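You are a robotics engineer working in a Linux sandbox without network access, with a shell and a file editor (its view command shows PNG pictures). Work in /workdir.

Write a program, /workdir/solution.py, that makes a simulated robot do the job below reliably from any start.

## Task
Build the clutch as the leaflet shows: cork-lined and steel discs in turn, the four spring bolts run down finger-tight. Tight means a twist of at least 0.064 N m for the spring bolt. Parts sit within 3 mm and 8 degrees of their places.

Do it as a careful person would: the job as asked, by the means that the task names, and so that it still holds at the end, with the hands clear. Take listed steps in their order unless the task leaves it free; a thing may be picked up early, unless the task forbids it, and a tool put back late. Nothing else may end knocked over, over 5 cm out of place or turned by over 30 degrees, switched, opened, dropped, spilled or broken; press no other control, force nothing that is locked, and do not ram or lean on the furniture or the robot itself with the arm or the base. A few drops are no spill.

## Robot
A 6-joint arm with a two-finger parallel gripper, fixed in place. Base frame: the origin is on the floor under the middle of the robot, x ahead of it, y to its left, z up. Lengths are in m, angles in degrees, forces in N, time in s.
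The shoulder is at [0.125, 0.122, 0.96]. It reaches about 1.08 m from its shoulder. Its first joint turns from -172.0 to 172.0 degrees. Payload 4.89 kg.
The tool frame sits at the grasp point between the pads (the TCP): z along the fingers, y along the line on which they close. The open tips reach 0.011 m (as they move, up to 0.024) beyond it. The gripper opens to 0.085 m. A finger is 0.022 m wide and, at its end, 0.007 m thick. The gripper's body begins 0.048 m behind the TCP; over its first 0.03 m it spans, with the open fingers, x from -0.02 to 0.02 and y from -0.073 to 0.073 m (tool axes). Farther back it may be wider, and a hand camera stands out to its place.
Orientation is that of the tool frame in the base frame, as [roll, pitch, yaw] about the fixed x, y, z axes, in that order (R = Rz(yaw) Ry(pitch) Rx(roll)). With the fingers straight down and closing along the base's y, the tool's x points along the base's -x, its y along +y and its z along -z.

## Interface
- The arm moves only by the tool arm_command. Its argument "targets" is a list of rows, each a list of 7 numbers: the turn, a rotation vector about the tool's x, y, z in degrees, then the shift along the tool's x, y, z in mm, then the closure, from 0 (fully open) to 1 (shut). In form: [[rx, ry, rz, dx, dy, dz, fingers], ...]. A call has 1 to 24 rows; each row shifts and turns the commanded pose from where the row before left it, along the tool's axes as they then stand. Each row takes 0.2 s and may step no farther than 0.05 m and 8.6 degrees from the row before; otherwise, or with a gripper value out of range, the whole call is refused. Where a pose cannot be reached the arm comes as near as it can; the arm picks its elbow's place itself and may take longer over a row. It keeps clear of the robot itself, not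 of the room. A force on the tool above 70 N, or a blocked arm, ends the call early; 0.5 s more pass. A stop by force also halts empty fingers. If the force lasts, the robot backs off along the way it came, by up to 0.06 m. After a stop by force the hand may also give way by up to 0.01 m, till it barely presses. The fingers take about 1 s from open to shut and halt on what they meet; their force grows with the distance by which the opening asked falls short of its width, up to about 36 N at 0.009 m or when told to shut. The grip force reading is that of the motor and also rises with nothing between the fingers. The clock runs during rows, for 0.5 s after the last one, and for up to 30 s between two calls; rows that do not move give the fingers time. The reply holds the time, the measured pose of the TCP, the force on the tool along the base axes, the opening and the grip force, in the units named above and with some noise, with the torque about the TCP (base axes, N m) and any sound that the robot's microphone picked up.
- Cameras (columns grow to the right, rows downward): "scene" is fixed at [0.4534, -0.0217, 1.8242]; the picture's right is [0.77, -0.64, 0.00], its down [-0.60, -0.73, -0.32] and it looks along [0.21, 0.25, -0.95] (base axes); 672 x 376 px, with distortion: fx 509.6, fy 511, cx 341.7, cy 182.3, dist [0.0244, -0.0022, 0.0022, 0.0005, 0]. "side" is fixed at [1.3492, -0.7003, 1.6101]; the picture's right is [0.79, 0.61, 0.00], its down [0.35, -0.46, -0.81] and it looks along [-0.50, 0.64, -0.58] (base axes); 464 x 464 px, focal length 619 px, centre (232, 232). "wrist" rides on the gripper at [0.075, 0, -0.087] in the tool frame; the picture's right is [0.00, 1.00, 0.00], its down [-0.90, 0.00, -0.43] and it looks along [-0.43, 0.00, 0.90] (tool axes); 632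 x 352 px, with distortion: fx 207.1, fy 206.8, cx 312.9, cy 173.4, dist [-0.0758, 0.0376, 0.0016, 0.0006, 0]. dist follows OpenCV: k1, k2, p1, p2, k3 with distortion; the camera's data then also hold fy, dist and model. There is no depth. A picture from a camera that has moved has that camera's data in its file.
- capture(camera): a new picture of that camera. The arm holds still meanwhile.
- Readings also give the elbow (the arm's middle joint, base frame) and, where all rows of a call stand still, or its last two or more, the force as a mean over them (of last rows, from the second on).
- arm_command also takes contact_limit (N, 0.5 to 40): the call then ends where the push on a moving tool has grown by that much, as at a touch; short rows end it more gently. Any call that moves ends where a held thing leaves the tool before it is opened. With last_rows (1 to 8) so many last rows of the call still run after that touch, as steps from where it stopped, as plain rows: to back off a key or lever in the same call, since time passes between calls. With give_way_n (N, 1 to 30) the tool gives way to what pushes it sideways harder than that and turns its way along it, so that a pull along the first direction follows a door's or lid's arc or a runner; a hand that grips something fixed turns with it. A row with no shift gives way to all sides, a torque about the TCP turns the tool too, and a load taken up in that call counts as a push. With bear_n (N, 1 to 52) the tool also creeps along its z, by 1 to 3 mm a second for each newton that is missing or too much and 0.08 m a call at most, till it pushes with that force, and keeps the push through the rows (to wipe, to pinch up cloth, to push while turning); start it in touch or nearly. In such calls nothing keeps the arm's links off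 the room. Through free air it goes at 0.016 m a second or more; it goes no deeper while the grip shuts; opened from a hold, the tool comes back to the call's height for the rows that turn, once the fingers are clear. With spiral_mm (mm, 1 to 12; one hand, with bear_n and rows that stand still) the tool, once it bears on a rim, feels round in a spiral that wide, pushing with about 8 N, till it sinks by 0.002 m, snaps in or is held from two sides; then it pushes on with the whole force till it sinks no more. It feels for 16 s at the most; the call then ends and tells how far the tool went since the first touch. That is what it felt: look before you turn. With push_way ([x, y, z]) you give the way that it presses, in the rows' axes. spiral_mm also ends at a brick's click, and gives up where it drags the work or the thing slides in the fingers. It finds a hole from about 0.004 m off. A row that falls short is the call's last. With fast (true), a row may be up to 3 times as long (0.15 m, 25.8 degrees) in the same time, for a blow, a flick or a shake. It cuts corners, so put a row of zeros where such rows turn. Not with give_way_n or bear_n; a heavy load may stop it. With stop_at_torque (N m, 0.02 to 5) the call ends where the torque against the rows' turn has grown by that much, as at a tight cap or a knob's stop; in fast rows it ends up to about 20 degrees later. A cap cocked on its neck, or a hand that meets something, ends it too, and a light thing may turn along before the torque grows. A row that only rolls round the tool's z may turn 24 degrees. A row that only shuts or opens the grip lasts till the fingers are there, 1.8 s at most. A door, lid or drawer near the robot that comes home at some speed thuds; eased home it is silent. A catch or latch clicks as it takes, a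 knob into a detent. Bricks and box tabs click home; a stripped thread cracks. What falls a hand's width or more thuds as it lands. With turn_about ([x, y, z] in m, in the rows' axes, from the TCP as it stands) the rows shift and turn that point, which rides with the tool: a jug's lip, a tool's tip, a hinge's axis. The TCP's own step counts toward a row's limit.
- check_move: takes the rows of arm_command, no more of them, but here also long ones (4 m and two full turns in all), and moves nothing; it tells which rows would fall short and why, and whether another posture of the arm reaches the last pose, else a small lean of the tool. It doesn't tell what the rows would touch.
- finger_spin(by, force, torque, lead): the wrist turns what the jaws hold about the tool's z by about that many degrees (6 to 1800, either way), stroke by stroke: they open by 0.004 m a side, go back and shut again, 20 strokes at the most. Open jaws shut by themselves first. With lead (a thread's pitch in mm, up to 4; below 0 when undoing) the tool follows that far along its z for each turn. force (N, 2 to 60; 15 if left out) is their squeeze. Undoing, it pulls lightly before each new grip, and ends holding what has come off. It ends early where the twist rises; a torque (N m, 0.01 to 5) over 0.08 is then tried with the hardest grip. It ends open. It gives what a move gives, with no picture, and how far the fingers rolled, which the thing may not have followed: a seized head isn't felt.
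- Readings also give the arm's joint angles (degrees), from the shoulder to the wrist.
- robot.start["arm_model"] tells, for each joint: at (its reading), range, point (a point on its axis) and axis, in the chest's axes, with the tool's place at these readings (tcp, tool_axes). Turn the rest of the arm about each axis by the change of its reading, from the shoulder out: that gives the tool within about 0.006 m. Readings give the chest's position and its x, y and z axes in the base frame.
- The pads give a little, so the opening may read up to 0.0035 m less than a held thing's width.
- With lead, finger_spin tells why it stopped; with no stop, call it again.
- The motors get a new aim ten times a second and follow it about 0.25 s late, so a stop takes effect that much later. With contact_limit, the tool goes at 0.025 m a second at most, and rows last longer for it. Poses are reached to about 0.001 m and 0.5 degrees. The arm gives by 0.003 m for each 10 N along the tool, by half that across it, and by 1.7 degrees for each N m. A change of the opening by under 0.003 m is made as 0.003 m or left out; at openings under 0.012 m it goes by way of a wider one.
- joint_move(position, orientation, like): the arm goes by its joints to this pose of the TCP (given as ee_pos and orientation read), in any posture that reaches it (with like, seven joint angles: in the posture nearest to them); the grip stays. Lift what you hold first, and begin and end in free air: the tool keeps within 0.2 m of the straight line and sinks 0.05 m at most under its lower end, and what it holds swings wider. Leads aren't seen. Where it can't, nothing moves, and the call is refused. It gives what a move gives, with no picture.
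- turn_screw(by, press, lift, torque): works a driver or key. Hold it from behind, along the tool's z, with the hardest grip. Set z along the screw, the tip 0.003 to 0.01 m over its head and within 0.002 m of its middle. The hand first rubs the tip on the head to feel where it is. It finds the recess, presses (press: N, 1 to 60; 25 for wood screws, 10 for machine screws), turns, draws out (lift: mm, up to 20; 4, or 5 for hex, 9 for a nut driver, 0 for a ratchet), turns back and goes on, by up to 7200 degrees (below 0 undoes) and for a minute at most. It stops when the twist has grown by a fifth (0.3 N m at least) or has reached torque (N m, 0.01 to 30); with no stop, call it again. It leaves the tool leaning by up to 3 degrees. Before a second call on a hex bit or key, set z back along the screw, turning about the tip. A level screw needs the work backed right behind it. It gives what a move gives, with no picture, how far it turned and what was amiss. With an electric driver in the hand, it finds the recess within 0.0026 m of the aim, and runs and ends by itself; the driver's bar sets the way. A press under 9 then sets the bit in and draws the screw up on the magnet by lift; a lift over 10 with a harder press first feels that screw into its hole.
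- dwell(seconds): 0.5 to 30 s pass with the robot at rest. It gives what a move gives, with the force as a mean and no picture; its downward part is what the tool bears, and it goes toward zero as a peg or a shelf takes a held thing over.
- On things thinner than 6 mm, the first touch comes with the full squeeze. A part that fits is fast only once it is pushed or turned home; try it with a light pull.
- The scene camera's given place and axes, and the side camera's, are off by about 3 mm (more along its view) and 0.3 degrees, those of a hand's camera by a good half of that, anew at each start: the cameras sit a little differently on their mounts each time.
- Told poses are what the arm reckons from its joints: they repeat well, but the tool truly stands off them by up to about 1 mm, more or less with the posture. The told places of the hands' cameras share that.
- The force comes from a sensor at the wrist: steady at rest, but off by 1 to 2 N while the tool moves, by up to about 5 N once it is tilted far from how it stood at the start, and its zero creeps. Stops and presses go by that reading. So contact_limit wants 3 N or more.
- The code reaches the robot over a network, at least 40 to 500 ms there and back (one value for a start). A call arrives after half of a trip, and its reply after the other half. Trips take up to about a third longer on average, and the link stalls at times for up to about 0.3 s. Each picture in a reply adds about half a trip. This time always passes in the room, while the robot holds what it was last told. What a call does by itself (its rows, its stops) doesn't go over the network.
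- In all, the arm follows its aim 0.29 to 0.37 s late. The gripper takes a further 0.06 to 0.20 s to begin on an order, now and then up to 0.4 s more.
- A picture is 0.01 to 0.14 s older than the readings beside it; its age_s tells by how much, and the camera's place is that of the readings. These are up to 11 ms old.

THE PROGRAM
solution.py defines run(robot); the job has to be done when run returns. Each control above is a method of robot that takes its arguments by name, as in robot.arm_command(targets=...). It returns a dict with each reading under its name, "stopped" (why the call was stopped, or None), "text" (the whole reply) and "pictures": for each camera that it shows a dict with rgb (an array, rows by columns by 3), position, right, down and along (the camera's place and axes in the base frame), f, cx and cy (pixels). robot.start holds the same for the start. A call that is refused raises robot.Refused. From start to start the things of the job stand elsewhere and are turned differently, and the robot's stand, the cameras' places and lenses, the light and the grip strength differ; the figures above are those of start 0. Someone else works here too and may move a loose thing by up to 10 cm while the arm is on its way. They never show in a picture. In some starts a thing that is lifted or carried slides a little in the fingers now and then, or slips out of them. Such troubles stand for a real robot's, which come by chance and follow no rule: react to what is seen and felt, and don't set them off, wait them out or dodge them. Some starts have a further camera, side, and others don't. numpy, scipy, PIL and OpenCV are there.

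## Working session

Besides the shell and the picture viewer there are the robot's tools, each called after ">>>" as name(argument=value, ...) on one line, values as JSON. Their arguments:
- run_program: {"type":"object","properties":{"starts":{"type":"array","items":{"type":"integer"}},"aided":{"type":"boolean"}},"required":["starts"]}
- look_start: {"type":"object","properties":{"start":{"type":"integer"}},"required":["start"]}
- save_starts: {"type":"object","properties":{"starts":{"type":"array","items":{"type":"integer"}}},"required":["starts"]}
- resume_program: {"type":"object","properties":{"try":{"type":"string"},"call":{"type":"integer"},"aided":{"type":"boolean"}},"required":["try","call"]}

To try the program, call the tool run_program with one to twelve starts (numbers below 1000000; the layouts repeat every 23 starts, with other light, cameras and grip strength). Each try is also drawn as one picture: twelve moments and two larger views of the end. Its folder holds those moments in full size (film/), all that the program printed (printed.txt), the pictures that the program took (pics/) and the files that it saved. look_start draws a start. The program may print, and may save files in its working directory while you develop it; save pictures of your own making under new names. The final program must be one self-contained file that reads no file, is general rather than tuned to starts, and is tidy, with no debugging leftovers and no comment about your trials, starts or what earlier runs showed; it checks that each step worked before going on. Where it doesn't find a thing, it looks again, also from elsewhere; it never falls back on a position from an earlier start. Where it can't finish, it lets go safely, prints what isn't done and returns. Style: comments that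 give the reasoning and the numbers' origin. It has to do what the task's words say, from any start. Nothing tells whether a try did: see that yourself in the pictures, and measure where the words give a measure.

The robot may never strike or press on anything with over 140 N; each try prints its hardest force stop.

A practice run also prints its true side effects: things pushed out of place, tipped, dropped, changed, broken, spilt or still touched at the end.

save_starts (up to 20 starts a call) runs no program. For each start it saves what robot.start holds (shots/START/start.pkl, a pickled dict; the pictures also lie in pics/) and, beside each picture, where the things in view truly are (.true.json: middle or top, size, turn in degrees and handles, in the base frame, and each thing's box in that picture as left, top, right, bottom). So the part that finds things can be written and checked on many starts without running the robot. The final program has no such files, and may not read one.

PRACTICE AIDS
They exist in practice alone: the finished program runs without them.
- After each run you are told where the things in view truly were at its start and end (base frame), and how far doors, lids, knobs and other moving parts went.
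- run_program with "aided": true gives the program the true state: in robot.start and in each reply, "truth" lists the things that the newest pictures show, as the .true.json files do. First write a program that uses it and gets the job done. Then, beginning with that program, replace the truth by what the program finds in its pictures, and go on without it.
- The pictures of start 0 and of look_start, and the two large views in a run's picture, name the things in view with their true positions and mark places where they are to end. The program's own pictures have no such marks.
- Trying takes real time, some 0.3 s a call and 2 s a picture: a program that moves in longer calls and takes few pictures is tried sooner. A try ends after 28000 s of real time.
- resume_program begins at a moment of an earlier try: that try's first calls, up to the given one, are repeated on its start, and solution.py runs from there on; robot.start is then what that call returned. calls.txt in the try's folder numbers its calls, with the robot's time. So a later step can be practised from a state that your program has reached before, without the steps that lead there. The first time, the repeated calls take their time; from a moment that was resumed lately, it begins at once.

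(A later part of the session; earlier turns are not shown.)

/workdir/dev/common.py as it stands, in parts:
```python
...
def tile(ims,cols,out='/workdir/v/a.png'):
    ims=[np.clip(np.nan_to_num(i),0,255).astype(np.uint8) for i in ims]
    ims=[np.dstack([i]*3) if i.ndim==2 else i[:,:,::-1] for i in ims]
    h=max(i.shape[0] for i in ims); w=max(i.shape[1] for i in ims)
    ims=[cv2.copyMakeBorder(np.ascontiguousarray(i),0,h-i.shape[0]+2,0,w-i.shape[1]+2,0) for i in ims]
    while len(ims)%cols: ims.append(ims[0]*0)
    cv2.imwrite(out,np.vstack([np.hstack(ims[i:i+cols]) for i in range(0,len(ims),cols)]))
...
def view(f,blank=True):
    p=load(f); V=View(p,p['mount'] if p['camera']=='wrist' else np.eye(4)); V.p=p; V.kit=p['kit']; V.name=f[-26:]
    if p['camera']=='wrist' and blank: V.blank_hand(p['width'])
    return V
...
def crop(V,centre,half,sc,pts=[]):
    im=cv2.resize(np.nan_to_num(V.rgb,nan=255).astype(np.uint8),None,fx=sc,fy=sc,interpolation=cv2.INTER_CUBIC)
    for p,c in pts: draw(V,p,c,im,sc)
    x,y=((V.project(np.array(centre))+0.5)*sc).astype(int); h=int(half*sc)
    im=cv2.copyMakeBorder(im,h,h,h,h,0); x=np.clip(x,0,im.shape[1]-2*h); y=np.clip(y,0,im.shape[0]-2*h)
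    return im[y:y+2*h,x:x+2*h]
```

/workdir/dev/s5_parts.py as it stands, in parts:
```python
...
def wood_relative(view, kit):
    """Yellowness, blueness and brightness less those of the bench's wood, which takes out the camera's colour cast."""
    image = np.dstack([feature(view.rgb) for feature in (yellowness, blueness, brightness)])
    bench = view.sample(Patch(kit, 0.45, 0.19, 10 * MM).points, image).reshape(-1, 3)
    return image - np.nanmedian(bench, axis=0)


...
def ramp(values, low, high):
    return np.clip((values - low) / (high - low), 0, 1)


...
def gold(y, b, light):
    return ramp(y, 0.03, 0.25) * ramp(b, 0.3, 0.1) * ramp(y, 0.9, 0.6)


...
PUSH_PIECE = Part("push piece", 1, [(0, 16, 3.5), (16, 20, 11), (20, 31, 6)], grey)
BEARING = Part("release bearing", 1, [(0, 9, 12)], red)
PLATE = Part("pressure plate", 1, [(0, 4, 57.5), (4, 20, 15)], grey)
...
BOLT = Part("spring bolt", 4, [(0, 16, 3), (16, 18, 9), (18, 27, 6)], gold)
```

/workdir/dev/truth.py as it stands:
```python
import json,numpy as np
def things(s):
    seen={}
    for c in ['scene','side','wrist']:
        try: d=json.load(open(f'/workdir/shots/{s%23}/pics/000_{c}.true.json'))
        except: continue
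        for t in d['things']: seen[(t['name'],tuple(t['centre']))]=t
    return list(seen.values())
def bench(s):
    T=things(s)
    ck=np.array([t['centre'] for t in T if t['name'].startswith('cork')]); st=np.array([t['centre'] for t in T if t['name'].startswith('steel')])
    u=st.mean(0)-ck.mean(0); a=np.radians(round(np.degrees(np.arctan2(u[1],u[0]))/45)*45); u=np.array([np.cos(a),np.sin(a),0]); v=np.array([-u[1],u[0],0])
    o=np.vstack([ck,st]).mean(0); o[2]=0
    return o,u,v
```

>>> run_program(starts=[1,5,9,11,14,18,21,22], aided=true)

```text
start 1: the program ran to its end; ended at 190 s after 101 calls; force stops 0; side effects: none; picture: runs/014_start1/film.png
truly, at the start (base frame, m): cork-lined disc middle [0.428, 0.499, 0.819], turned 45.0 degrees; steel disc middle [0.534, 0.392, 0.818], turned 135.0 degrees; cork-lined disc middle [0.449, 0.477, 0.819], turned 45.0 degrees; steel disc middle [0.555, 0.371, 0.818], turned 135.0 degrees; cork-lined disc middle [0.47, 0.456, 0.819], turned 45.0 degrees; steel disc middle [0.576, 0.35, 0.818], turned 135.0 degrees; cork-lined disc middle [0.491, 0.435, 0.819], turned 45.0 degrees; steel disc middle [0.597, 0.329, 0.818], turned -45.0 degrees; cork-lined disc middle [0.513, 0.414, 0.819], turned 45.0 degrees; push piece middle [0.928, -0.133, 0.765], turned -14.0 degrees; release bearing middle [0.878, 0.191, 0.754], turned 70.0 degrees; pressure plate middle [0.928, 0.101, 0.76], turned -37.0 degrees; clutch spring middle [0.629, 0.11, 0.763], turned 142.0 degrees; clutch spring middle [1.067, 0.113, 0.763], turned -43.0 degrees; clutch spring middle [0.701, 0.1, 0.763], turned -44.0 degrees; clutch spring middle [0.748, -0.019, 0.763], turned 109.0 degrees
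truly, at the end (base frame, m): cork-lined disc middle [0.428, 0.499, 0.819], turned 45.0 degrees; steel disc middle [0.534, 0.392, 0.818], turned 135.0 degrees; cork-lined disc middle [0.449, 0.477, 0.819], turned 45.0 degrees; steel disc middle [0.555, 0.371, 0.818], turned 135.0 degrees; cork-lined disc middle [0.47, 0.456, 0.819], turned 45.0 degrees; steel disc middle [0.576, 0.35, 0.818], turned 135.0 degrees; cork-lined disc middle [0.491, 0.435, 0.819], turned 45.0 degrees; steel disc middle [0.597, 0.329, 0.818], turned -45.0 degrees; cork-lined disc middle [0.513, 0.414, 0.819], turned 45.0 degrees; push piece middle [0.928, -0.133, 0.765], turned -14.0 degrees; release bearing middle [0.878, 0.191, 0.754], turned 70.0 degrees; pressure plate middle [0.928, 0.101, 0.76], turned -37.0 degrees; clutch spring middle [0.629, 0.11, 0.763], turned 142.0 degrees; clutch spring middle [1.067, 0.113, 0.763], turned -43.0 degrees; clutch spring middle [0.701, 0.1, 0.763], turned -44.0 degrees; clutch spring middle [0.748, -0.019, 0.763], turned 109.0 degrees
cal 8 0.132 [ 1.6 -0.1 -0.8 -7.3  4.5 -0.5] [0.7171 0.2377 0.7498] -45.08
no view 0.38 0.12
no view spring1

start 5: the program ran to its end; ended at 182 s after 95 calls; force stops 0; side effects: none; picture: runs/014_start5/film.png
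truly, at the start (base frame, m): cork-lined disc middle [0.392, 0.605, 0.819], turned 45.0 degrees; steel disc middle [0.499, 0.498, 0.818], turned 135.0 degrees; cork-lined disc middle [0.414, 0.583, 0.819], turned 45.0 degrees; steel disc middle [0.52, 0.477, 0.818], turned 135.0 degrees; cork-lined disc middle [0.435, 0.562, 0.819], turned 45.0 degrees; steel disc middle [0.541, 0.456, 0.818], turned 135.0 degrees; cork-lined disc middle [0.456, 0.541, 0.819], turned 45.0 degrees; steel disc middle [0.562, 0.435, 0.818], turned -45.0 degrees; cork-lined disc middle [0.477, 0.52, 0.819], turned 45.0 degrees; push piece middle [0.865, 0.275, 0.765], turned -136.0 degrees; release bearing middle [0.73, 0.451, 0.754], turned -164.0 degrees; pressure plate middle [0.824, 0.174, 0.76], turned 135.0 degrees; clutch spring middle [0.864, -0.062, 0.763], turned -16.0 degrees; clutch spring middle [0.581, 0.237, 0.763], turned 117.0 degrees; clutch spring middle [1.048, 0.172, 0.763], turned 56.0 degrees; clutch spring middle [0.664, 0.16, 0.763], turned 75.0 degrees
truly, at the end (base frame, m): cork-lined disc middle [0.392, 0.605, 0.819], turned 45.0 degrees; steel disc middle [0.499, 0.498, 0.818], turned 135.0 degrees; cork-lined disc middle [0.414, 0.583, 0.819], turned 45.0 degrees; steel disc middle [0.52, 0.477, 0.818], turned 135.0 degrees; cork-lined disc middle [0.435, 0.562, 0.819], turned 45.0 degrees; steel disc middle [0.541, 0.456, 0.818], turned 135.0 degrees; cork-lined disc middle [0.456, 0.541, 0.819], turned 45.0 degrees; steel disc middle [0.562, 0.435, 0.818], turned -45.0 degrees; cork-lined disc middle [0.477, 0.52, 0.819], turned 45.0 degrees; push piece middle [0.865, 0.275, 0.765], turned -136.0 degrees; release bearing middle [0.73, 0.451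, 0.754], turned -164.0 degrees; pressure plate middle [0.824, 0.174, 0.76], turned 135.0 degrees; clutch spring middle [0.864, -0.062, 0.763], turned -16.0 degrees; clutch spring middle [0.581, 0.237, 0.763], turned 117.0 degrees; clutch spring middle [1.048, 0.172, 0.763], turned 56.0 degrees; clutch spring middle [0.664, 0.16, 0.763], turned 75.0 degrees
cal 8 0.13 [ 1.4  0.  -0.2 -1.6  7.9  0.1] [0.6828 0.3428 0.7505] -44.98
no view 0.38 0.12
no view spring0
no view bolt1
no view bolt2
no view bolt3

start 9: the program ran to its end; ended at 181 s after 99 calls; force stops 0; side effects: none; picture: runs/014_start9/film.png
truly, at the start (base frame, m): cork-lined disc middle [0.357, 0.569, 0.819], turned 45.0 degrees; steel disc middle [0.463, 0.463, 0.818], turned 135.0 degrees; cork-lined disc middle [0.378, 0.548, 0.819], turned 45.0 degrees; steel disc middle [0.484, 0.442, 0.818], turned 135.0 degrees; cork-lined disc middle [0.4, 0.527, 0.819], turned 45.0 degrees; steel disc middle [0.506, 0.421, 0.818], turned 135.0 degrees; cork-lined disc middle [0.421, 0.506, 0.819], turned 45.0 degrees; steel disc middle [0.527, 0.4, 0.818], turned -45.0 degrees; cork-lined disc middle [0.442, 0.484, 0.819], turned 45.0 degrees; push piece middle [0.661, 0.101, 0.765], turned -119.0 degrees; release bearing middle [0.739, 0.123, 0.754], turned 23.0 degrees; pressure plate middle [0.827, 0.184, 0.76], turned -45.0 degrees; clutch spring middle [0.74, 0.393, 0.763], turned 157.0 degrees; clutch spring middle [0.691, 0.148, 0.763], turned -175.0 degrees; clutch spring middle [0.791, 0.377, 0.763], turned 167.0 degrees; clutch spring middle [1.042, 0.133, 0.763], turned 99.0 degrees
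truly, at the end (base frame, m): cork-lined disc middle [0.357, 0.569, 0.819], turned 45.0 degrees; steel disc middle [0.463, 0.463, 0.818], turned 135.0 degrees; cork-lined disc middle [0.378, 0.548, 0.819], turned 45.0 degrees; steel disc middle [0.484, 0.442, 0.818], turned 135.0 degrees; cork-lined disc middle [0.4, 0.527, 0.819], turned 45.0 degrees; steel disc middle [0.506, 0.421, 0.818], turned 135.0 degrees; cork-lined disc middle [0.421, 0.506, 0.819], turned 45.0 degrees; steel disc middle [0.527, 0.4, 0.818], turned -45.0 degrees; cork-lined disc middle [0.442, 0.484, 0.819], turned 45.0 degrees; push piece middle [0.641, 0.164, 0.762], turned 172.0 degrees; release bearing middle [0.739, 0.123, 0.754], turned 23.0 degrees; pressure plate middle [0.827, 0.184, 0.76], turned -45.0 degrees; clutch spring middle [0.74, 0.393, 0.763], turned 157.0 degrees; clutch spring middle [0.691, 0.148, 0.763], turned -175.0 degrees; clutch spring middle [0.791, 0.377, 0.763], turned 167.0 degrees; clutch spring middle [1.042, 0.133, 0.763], turned 99.0 degrees
cal 8 0.111 [ 1.4  0.7  0.1 -9.9  1.6 -1.7] [0.6462 0.3076 0.7505] -44.76
no view 0.38 0.12
no view spring1
no view bolt3

start 11: the program ran to its end; ended at 202 s after 100 calls; force stops 0; side effects: none; picture: runs/014_start11/film.png
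truly, at the start (base frame, m): cork-lined disc middle [0.357, 0.499, 0.819], turned 45.0 degrees; steel disc middle [0.463, 0.392, 0.818], turned 135.0 degrees; cork-lined disc middle [0.378, 0.477, 0.819], turned 45.0 degrees; steel disc middle [0.484, 0.371, 0.818], turned 135.0 degrees; cork-lined disc middle [0.4, 0.456, 0.819], turned 45.0 degrees; steel disc middle [0.506, 0.35, 0.818], turned 135.0 degrees; cork-lined disc middle [0.421, 0.435, 0.819], turned 45.0 degrees; steel disc middle [0.527, 0.329, 0.818], turned -45.0 degrees; cork-lined disc middle [0.442, 0.414, 0.819], turned 45.0 degrees; push piece middle [0.737, 0.286, 0.76], turned 159.0 degrees; release bearing middle [0.926, -0.094, 0.754], turned 51.0 degrees; pressure plate middle [0.821, 0.164, 0.76], turned -124.0 degrees; clutch spring middle [0.881, 0.054, 0.763], turned 141.0 degrees; clutch spring middle [1.045, 0.034, 0.763], turned -71.0 degrees; clutch spring middle [0.793, 0.029, 0.763], turned -129.0 degrees; clutch spring middle [0.839, 0.005, 0.763], turned 9.0 degrees
truly, at the end (base frame, m): cork-lined disc middle [0.357, 0.499, 0.819], turned 45.0 degrees; steel disc middle [0.463, 0.392, 0.818], turned 135.0 degrees; cork-lined disc middle [0.378, 0.477, 0.819], turned 45.0 degrees; steel disc middle [0.484, 0.371, 0.818], turned 135.0 degrees; cork-lined disc middle [0.4, 0.456, 0.819], turned 45.0 degrees; steel disc middle [0.506, 0.35, 0.818], turned 135.0 degrees; cork-lined disc middle [0.421, 0.435, 0.819], turned 45.0 degrees; steel disc middle [0.527, 0.329, 0.818], turned -45.0 degrees; cork-lined disc middle [0.442, 0.414, 0.819], turned 45.0 degrees; push piece middle [0.737, 0.286, 0.76], turned 159.0 degrees; release bearing middle [0.926, -0.094, 0.754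], turned 51.0 degrees; pressure plate middle [0.821, 0.164, 0.76], turned -124.0 degrees; clutch spring middle [0.881, 0.054, 0.763], turned 141.0 degrees; clutch spring middle [1.045, 0.034, 0.763], turned -71.0 degrees; clutch spring middle [0.793, 0.029, 0.763], turned -129.0 degrees; clutch spring middle [0.839, 0.005, 0.763], turned 9.0 degrees
cal 8 0.154 [ 0.7  0.9 -1.5 -4.4  4.2 -0.8] [0.6473 0.2371 0.7498] -44.94
no view 0.38 0.12
no view bolt1

start 14: the program ran to its end; ended at 181 s after 100 calls; force stops 0; side effects: none; picture: runs/014_start14/film.png
truly, at the start (base frame, m): cork-lined disc middle [0.357, 0.499, 0.819], turned 45.0 degrees; steel disc middle [0.463, 0.392, 0.818], turned 135.0 degrees; cork-lined disc middle [0.378, 0.477, 0.819], turned 45.0 degrees; steel disc middle [0.484, 0.371, 0.818], turned 135.0 degrees; cork-lined disc middle [0.4, 0.456, 0.819], turned 45.0 degrees; steel disc middle [0.506, 0.35, 0.818], turned 135.0 degrees; cork-lined disc middle [0.421, 0.435, 0.819], turned 45.0 degrees; steel disc middle [0.527, 0.329, 0.818], turned -45.0 degrees; cork-lined disc middle [0.442, 0.414, 0.819], turned 45.0 degrees; push piece middle [0.751, 0.257, 0.765], turned 136.0 degrees; release bearing middle [0.769, 0.126, 0.754], turned 25.0 degrees; pressure plate middle [0.972, 0.143, 0.76], turned 153.0 degrees; clutch spring middle [0.951, -0.024, 0.763], turned -103.0 degrees; clutch spring middle [0.487, 0.198, 0.763], turned 102.0 degrees; clutch spring middle [0.929, -0.065, 0.763], turned -128.0 degrees; clutch spring middle [0.576, 0.109, 0.763], turned -131.0 degrees
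truly, at the end (base frame, m): cork-lined disc middle [0.357, 0.499, 0.819], turned 45.0 degrees; steel disc middle [0.463, 0.392, 0.818], turned 135.0 degrees; cork-lined disc middle [0.378, 0.477, 0.819], turned 45.0 degrees; steel disc middle [0.484, 0.371, 0.818], turned 135.0 degrees; cork-lined disc middle [0.4, 0.456, 0.819], turned 45.0 degrees; steel disc middle [0.506, 0.35, 0.818], turned 135.0 degrees; cork-lined disc middle [0.421, 0.435, 0.819], turned 45.0 degrees; steel disc middle [0.527, 0.329, 0.818], turned -45.0 degrees; cork-lined disc middle [0.442, 0.414, 0.819], turned 45.0 degrees; push piece middle [0.751, 0.257, 0.765], turned 136.0 degrees; release bearing middle [0.769, 0.126, 0.754], turned 25.0 degrees; pressure plate middle [0.972, 0.143, 0.76], turned 153.0 degrees; clutch spring middle [0.951, -0.024, 0.763], turned -103.0 degrees; clutch spring middle [0.487, 0.198, 0.763], turned 102.0 degrees; clutch spring middle [0.929, -0.065, 0.763], turned -128.0 degrees; clutch spring middle [0.576, 0.109, 0.763], turned -131.0 degrees
cal 8 0.173 [ 1.4 -1.3  1.  -5.3  4.7  2.3] [0.6472 0.2366 0.7509] -45.27
no view 0.38 0.12
no view plate0

start 18: the program ran to its end; ended at 192 s after 96 calls; force stops 0; side effects: none; picture: runs/014_start18/film.png
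truly, at the start (base frame, m): cork-lined disc middle [0.357, 0.64, 0.819], turned 45.0 degrees; steel disc middle [0.463, 0.534, 0.818], turned 135.0 degrees; cork-lined disc middle [0.378, 0.619, 0.819], turned 45.0 degrees; steel disc middle [0.484, 0.513, 0.818], turned 135.0 degrees; cork-lined disc middle [0.4, 0.598, 0.819], turned 45.0 degrees; steel disc middle [0.506, 0.491, 0.818], turned 135.0 degrees; cork-lined disc middle [0.421, 0.576, 0.819], turned 45.0 degrees; steel disc middle [0.527, 0.47, 0.818], turned -45.0 degrees; cork-lined disc middle [0.442, 0.555, 0.819], turned 45.0 degrees; push piece middle [0.642, 0.259, 0.765], turned 61.0 degrees; release bearing middle [0.463, 0.398, 0.754], turned -21.0 degrees; pressure plate middle [0.821, 0.257, 0.76], turned -96.0 degrees; clutch spring middle [0.548, 0.269, 0.763], turned -165.0 degrees; clutch spring middle [0.935, 0.297, 0.763], turned 58.0 degrees; clutch spring middle [0.734, 0.093, 0.763], turned 64.0 degrees; clutch spring middle [0.605, 0.229, 0.763], turned -83.0 degrees
truly, at the end (base frame, m): cork-lined disc middle [0.357, 0.64, 0.819], turned 45.0 degrees; steel disc middle [0.463, 0.534, 0.818], turned 135.0 degrees; cork-lined disc middle [0.378, 0.619, 0.819], turned 45.0 degrees; steel disc middle [0.484, 0.513, 0.818], turned 135.0 degrees; cork-lined disc middle [0.4, 0.598, 0.819], turned 45.0 degrees; steel disc middle [0.506, 0.491, 0.818], turned 135.0 degrees; cork-lined disc middle [0.421, 0.576, 0.819], turned 45.0 degrees; steel disc middle [0.527, 0.47, 0.818], turned -45.0 degrees; cork-lined disc middle [0.442, 0.555, 0.819], turned 45.0 degrees; push piece middle [0.642, 0.259, 0.765], turned 61.0 degrees; release bearing middle [0.463, 0.398, 0.754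], turned -21.0 degrees; pressure plate middle [0.821, 0.257, 0.76], turned -96.0 degrees; clutch spring middle [0.548, 0.269, 0.763], turned -165.0 degrees; clutch spring middle [0.935, 0.297, 0.763], turned 58.0 degrees; clutch spring middle [0.734, 0.093, 0.763], turned 64.0 degrees; clutch spring middle [0.605, 0.229, 0.763], turned -83.0 degrees
cal 8 0.152 [ 0.9 -0.   1.1 -3.  -3.1  0.9] [0.6465 0.3782 0.7498] -45.16
no view 0.38 0.12
no view spring1
no view bolt1
no view bolt3

start 21: the program ran to its end; ended at 178 s after 102 calls; force stops 0; side effects: none; picture: runs/014_start21/film.png
truly, at the start (base frame, m): cork-lined disc middle [0.392, 0.605, 0.819], turned 45.0 degrees; steel disc middle [0.499, 0.498, 0.818], turned 135.0 degrees; cork-lined disc middle [0.414, 0.583, 0.819], turned 45.0 degrees; steel disc middle [0.52, 0.477, 0.818], turned 135.0 degrees; cork-lined disc middle [0.435, 0.562, 0.819], turned 45.0 degrees; steel disc middle [0.541, 0.456, 0.818], turned 135.0 degrees; cork-lined disc middle [0.456, 0.541, 0.819], turned 45.0 degrees; steel disc middle [0.562, 0.435, 0.818], turned -45.0 degrees; cork-lined disc middle [0.477, 0.52, 0.819], turned 45.0 degrees; push piece middle [0.92, 0.146, 0.765], turned 82.0 degrees; release bearing middle [0.872, 0.23, 0.754], turned 15.0 degrees; pressure plate middle [1.041, 0.305, 0.76], turned 164.0 degrees; clutch spring middle [1.066, 0.123, 0.763], turned 16.0 degrees; clutch spring middle [0.546, 0.289, 0.763], turned -23.0 degrees; clutch spring middle [0.96, 0.037, 0.763], turned 18.0 degrees; clutch spring middle [0.719, 0.184, 0.763], turned -8.0 degrees
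truly, at the end (base frame, m): cork-lined disc middle [0.392, 0.605, 0.819], turned 45.0 degrees; steel disc middle [0.499, 0.498, 0.818], turned 135.0 degrees; cork-lined disc middle [0.414, 0.583, 0.819], turned 45.0 degrees; steel disc middle [0.52, 0.477, 0.818], turned 135.0 degrees; cork-lined disc middle [0.435, 0.562, 0.819], turned 45.0 degrees; steel disc middle [0.541, 0.456, 0.818], turned 135.0 degrees; cork-lined disc middle [0.456, 0.541, 0.819], turned 45.0 degrees; steel disc middle [0.562, 0.435, 0.818], turned -45.0 degrees; cork-lined disc middle [0.477, 0.52, 0.819], turned 45.0 degrees; push piece middle [0.92, 0.146, 0.765], turned 82.0 degrees; release bearing middle [0.872, 0.23, 0.754], turned 15.0 degrees; pressure plate middle [1.041, 0.305, 0.76], turned 164.0 degrees; clutch spring middle [1.066, 0.123, 0.763], turned 16.0 degrees; clutch spring middle [0.546, 0.289, 0.763], turned -23.0 degrees; clutch spring middle [0.96, 0.037, 0.763], turned 18.0 degrees; clutch spring middle [0.719, 0.184, 0.763], turned -8.0 degrees
cal 8 0.133 [ 1.1  0.5  5.8 -6.2  6.   1.4] [0.6823 0.3433 0.7501] -45.14
no view 0.38 0.12

start 22: the program ran to its end; ended at 207 s after 98 calls; force stops 0; side effects: none; picture: runs/014_start22/film.png
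truly, at the start (base frame, m): cork-lined disc middle [0.392, 0.534, 0.819], turned 45.0 degrees; steel disc middle [0.499, 0.428, 0.818], turned 135.0 degrees; cork-lined disc middle [0.414, 0.513, 0.819], turned 45.0 degrees; steel disc middle [0.52, 0.406, 0.818], turned 135.0 degrees; cork-lined disc middle [0.435, 0.491, 0.819], turned 45.0 degrees; steel disc middle [0.541, 0.385, 0.818], turned 135.0 degrees; cork-lined disc middle [0.456, 0.47, 0.819], turned 45.0 degrees; steel disc middle [0.562, 0.364, 0.818], turned -45.0 degrees; cork-lined disc middle [0.477, 0.449, 0.819], turned 45.0 degrees; push piece middle [1.015, 0.126, 0.765], turned -40.0 degrees; release bearing middle [0.963, 0.008, 0.754], turned -126.0 degrees; pressure plate middle [0.813, 0.083, 0.76], turned -87.0 degrees; clutch spring middle [0.586, 0.155, 0.763], turned 151.0 degrees; clutch spring middle [0.546, 0.216, 0.763], turned 118.0 degrees; clutch spring middle [1.045, 0.038, 0.763], turned 62.0 degrees; clutch spring middle [0.66, 0.139, 0.763], turned 111.0 degrees
truly, at the end (base frame, m): cork-lined disc middle [0.392, 0.534, 0.819], turned 45.0 degrees; steel disc middle [0.499, 0.428, 0.818], turned 135.0 degrees; cork-lined disc middle [0.414, 0.513, 0.819], turned 45.0 degrees; steel disc middle [0.52, 0.406, 0.818], turned 135.0 degrees; cork-lined disc middle [0.435, 0.491, 0.819], turned 45.0 degrees; steel disc middle [0.541, 0.385, 0.818], turned 135.0 degrees; cork-lined disc middle [0.456, 0.47, 0.819], turned 45.0 degrees; steel disc middle [0.562, 0.364, 0.818], turned -45.0 degrees; cork-lined disc middle [0.477, 0.449, 0.819], turned 45.0 degrees; push piece middle [1.015, 0.126, 0.765], turned -40.0 degrees; release bearing middle [0.963, 0.008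, 0.754], turned -126.0 degrees; pressure plate middle [0.813, 0.083, 0.76], turned -87.0 degrees; clutch spring middle [0.586, 0.155, 0.763], turned 151.0 degrees; clutch spring middle [0.546, 0.216, 0.763], turned 118.0 degrees; clutch spring middle [1.045, 0.038, 0.763], turned 62.0 degrees; clutch spring middle [0.66, 0.139, 0.763], turned 111.0 degrees
cal 8 0.13 [ 0.5  0.9  0.1 -3.   3.7 -1.5] [0.6822 0.2716 0.7506] -45.0
no view 0.38 0.12
no view piece0
no view spring1
```

```bash
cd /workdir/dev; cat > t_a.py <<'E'
from common import *
ims=[]
for s in [1,5,11,14,21,22]:
    for k in range(4):
        fs=sorted(glob.glob(f'/workdir/runs/014_start{s}/*bolt{k}.pkl'))
        for i in range(3):
            if i<len(fs):
                V=view(fs[i]); ims.append(crop(V,V.p['extra'],26,2.4))
            else: ims.append(np.zeros((10,10,3)))
tile(ims,12)
E
python3 t_a.py
```

```text
(no output)
```

View /workdir/v/a.png

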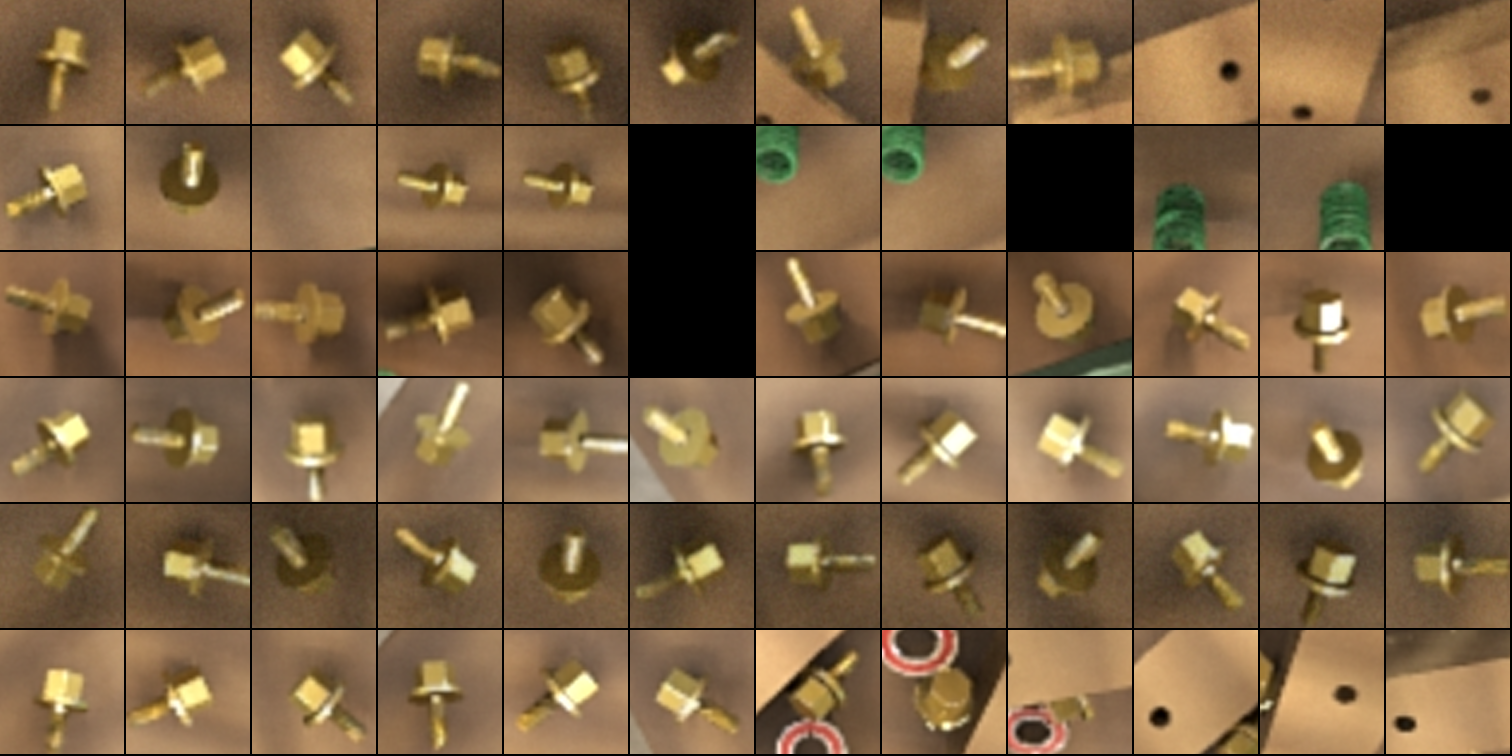

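```bash
cd /workdir/dev
cat > t_a.py <<'E'
from common import *
ims=[]
def g2(y,b,l): return np.maximum(gold(y,b,l),ramp(l,.35,.55)*ramp(y,-.02,.04))
for tag,P,fn,half,ss in [('bolt1',BOLT,g2,26,[1,11,14,21]),('piece0',PUSH_PIECE,grey,26,[9,11,14,18,21,22]),('bearing0',BEARING,red,26,[1,14]),('plate0',PLATE,grey,78,[1,21])]:
    for s in ss:
        fs=sorted(glob.glob(f'/workdir/runs/014_start{s}/*{tag}.pkl'))
        for i in range(3):
            if i<len(fs):
                V=view(fs[i]); ims.append(crop(V,V.p['extra'],half,2.4*26/half))
                w=wood_relative(V,V.kit); V.rgb=np.dstack([fn(*np.moveaxis(w,-1,0))*255]*3); ims.append(crop(V,V.p['extra'],half,2.4*26/half))
            else: ims+=[np.zeros((10,10,3))]*2
tile(ims,12)
E
python3 t_a.py
```

```text
(no output)
```

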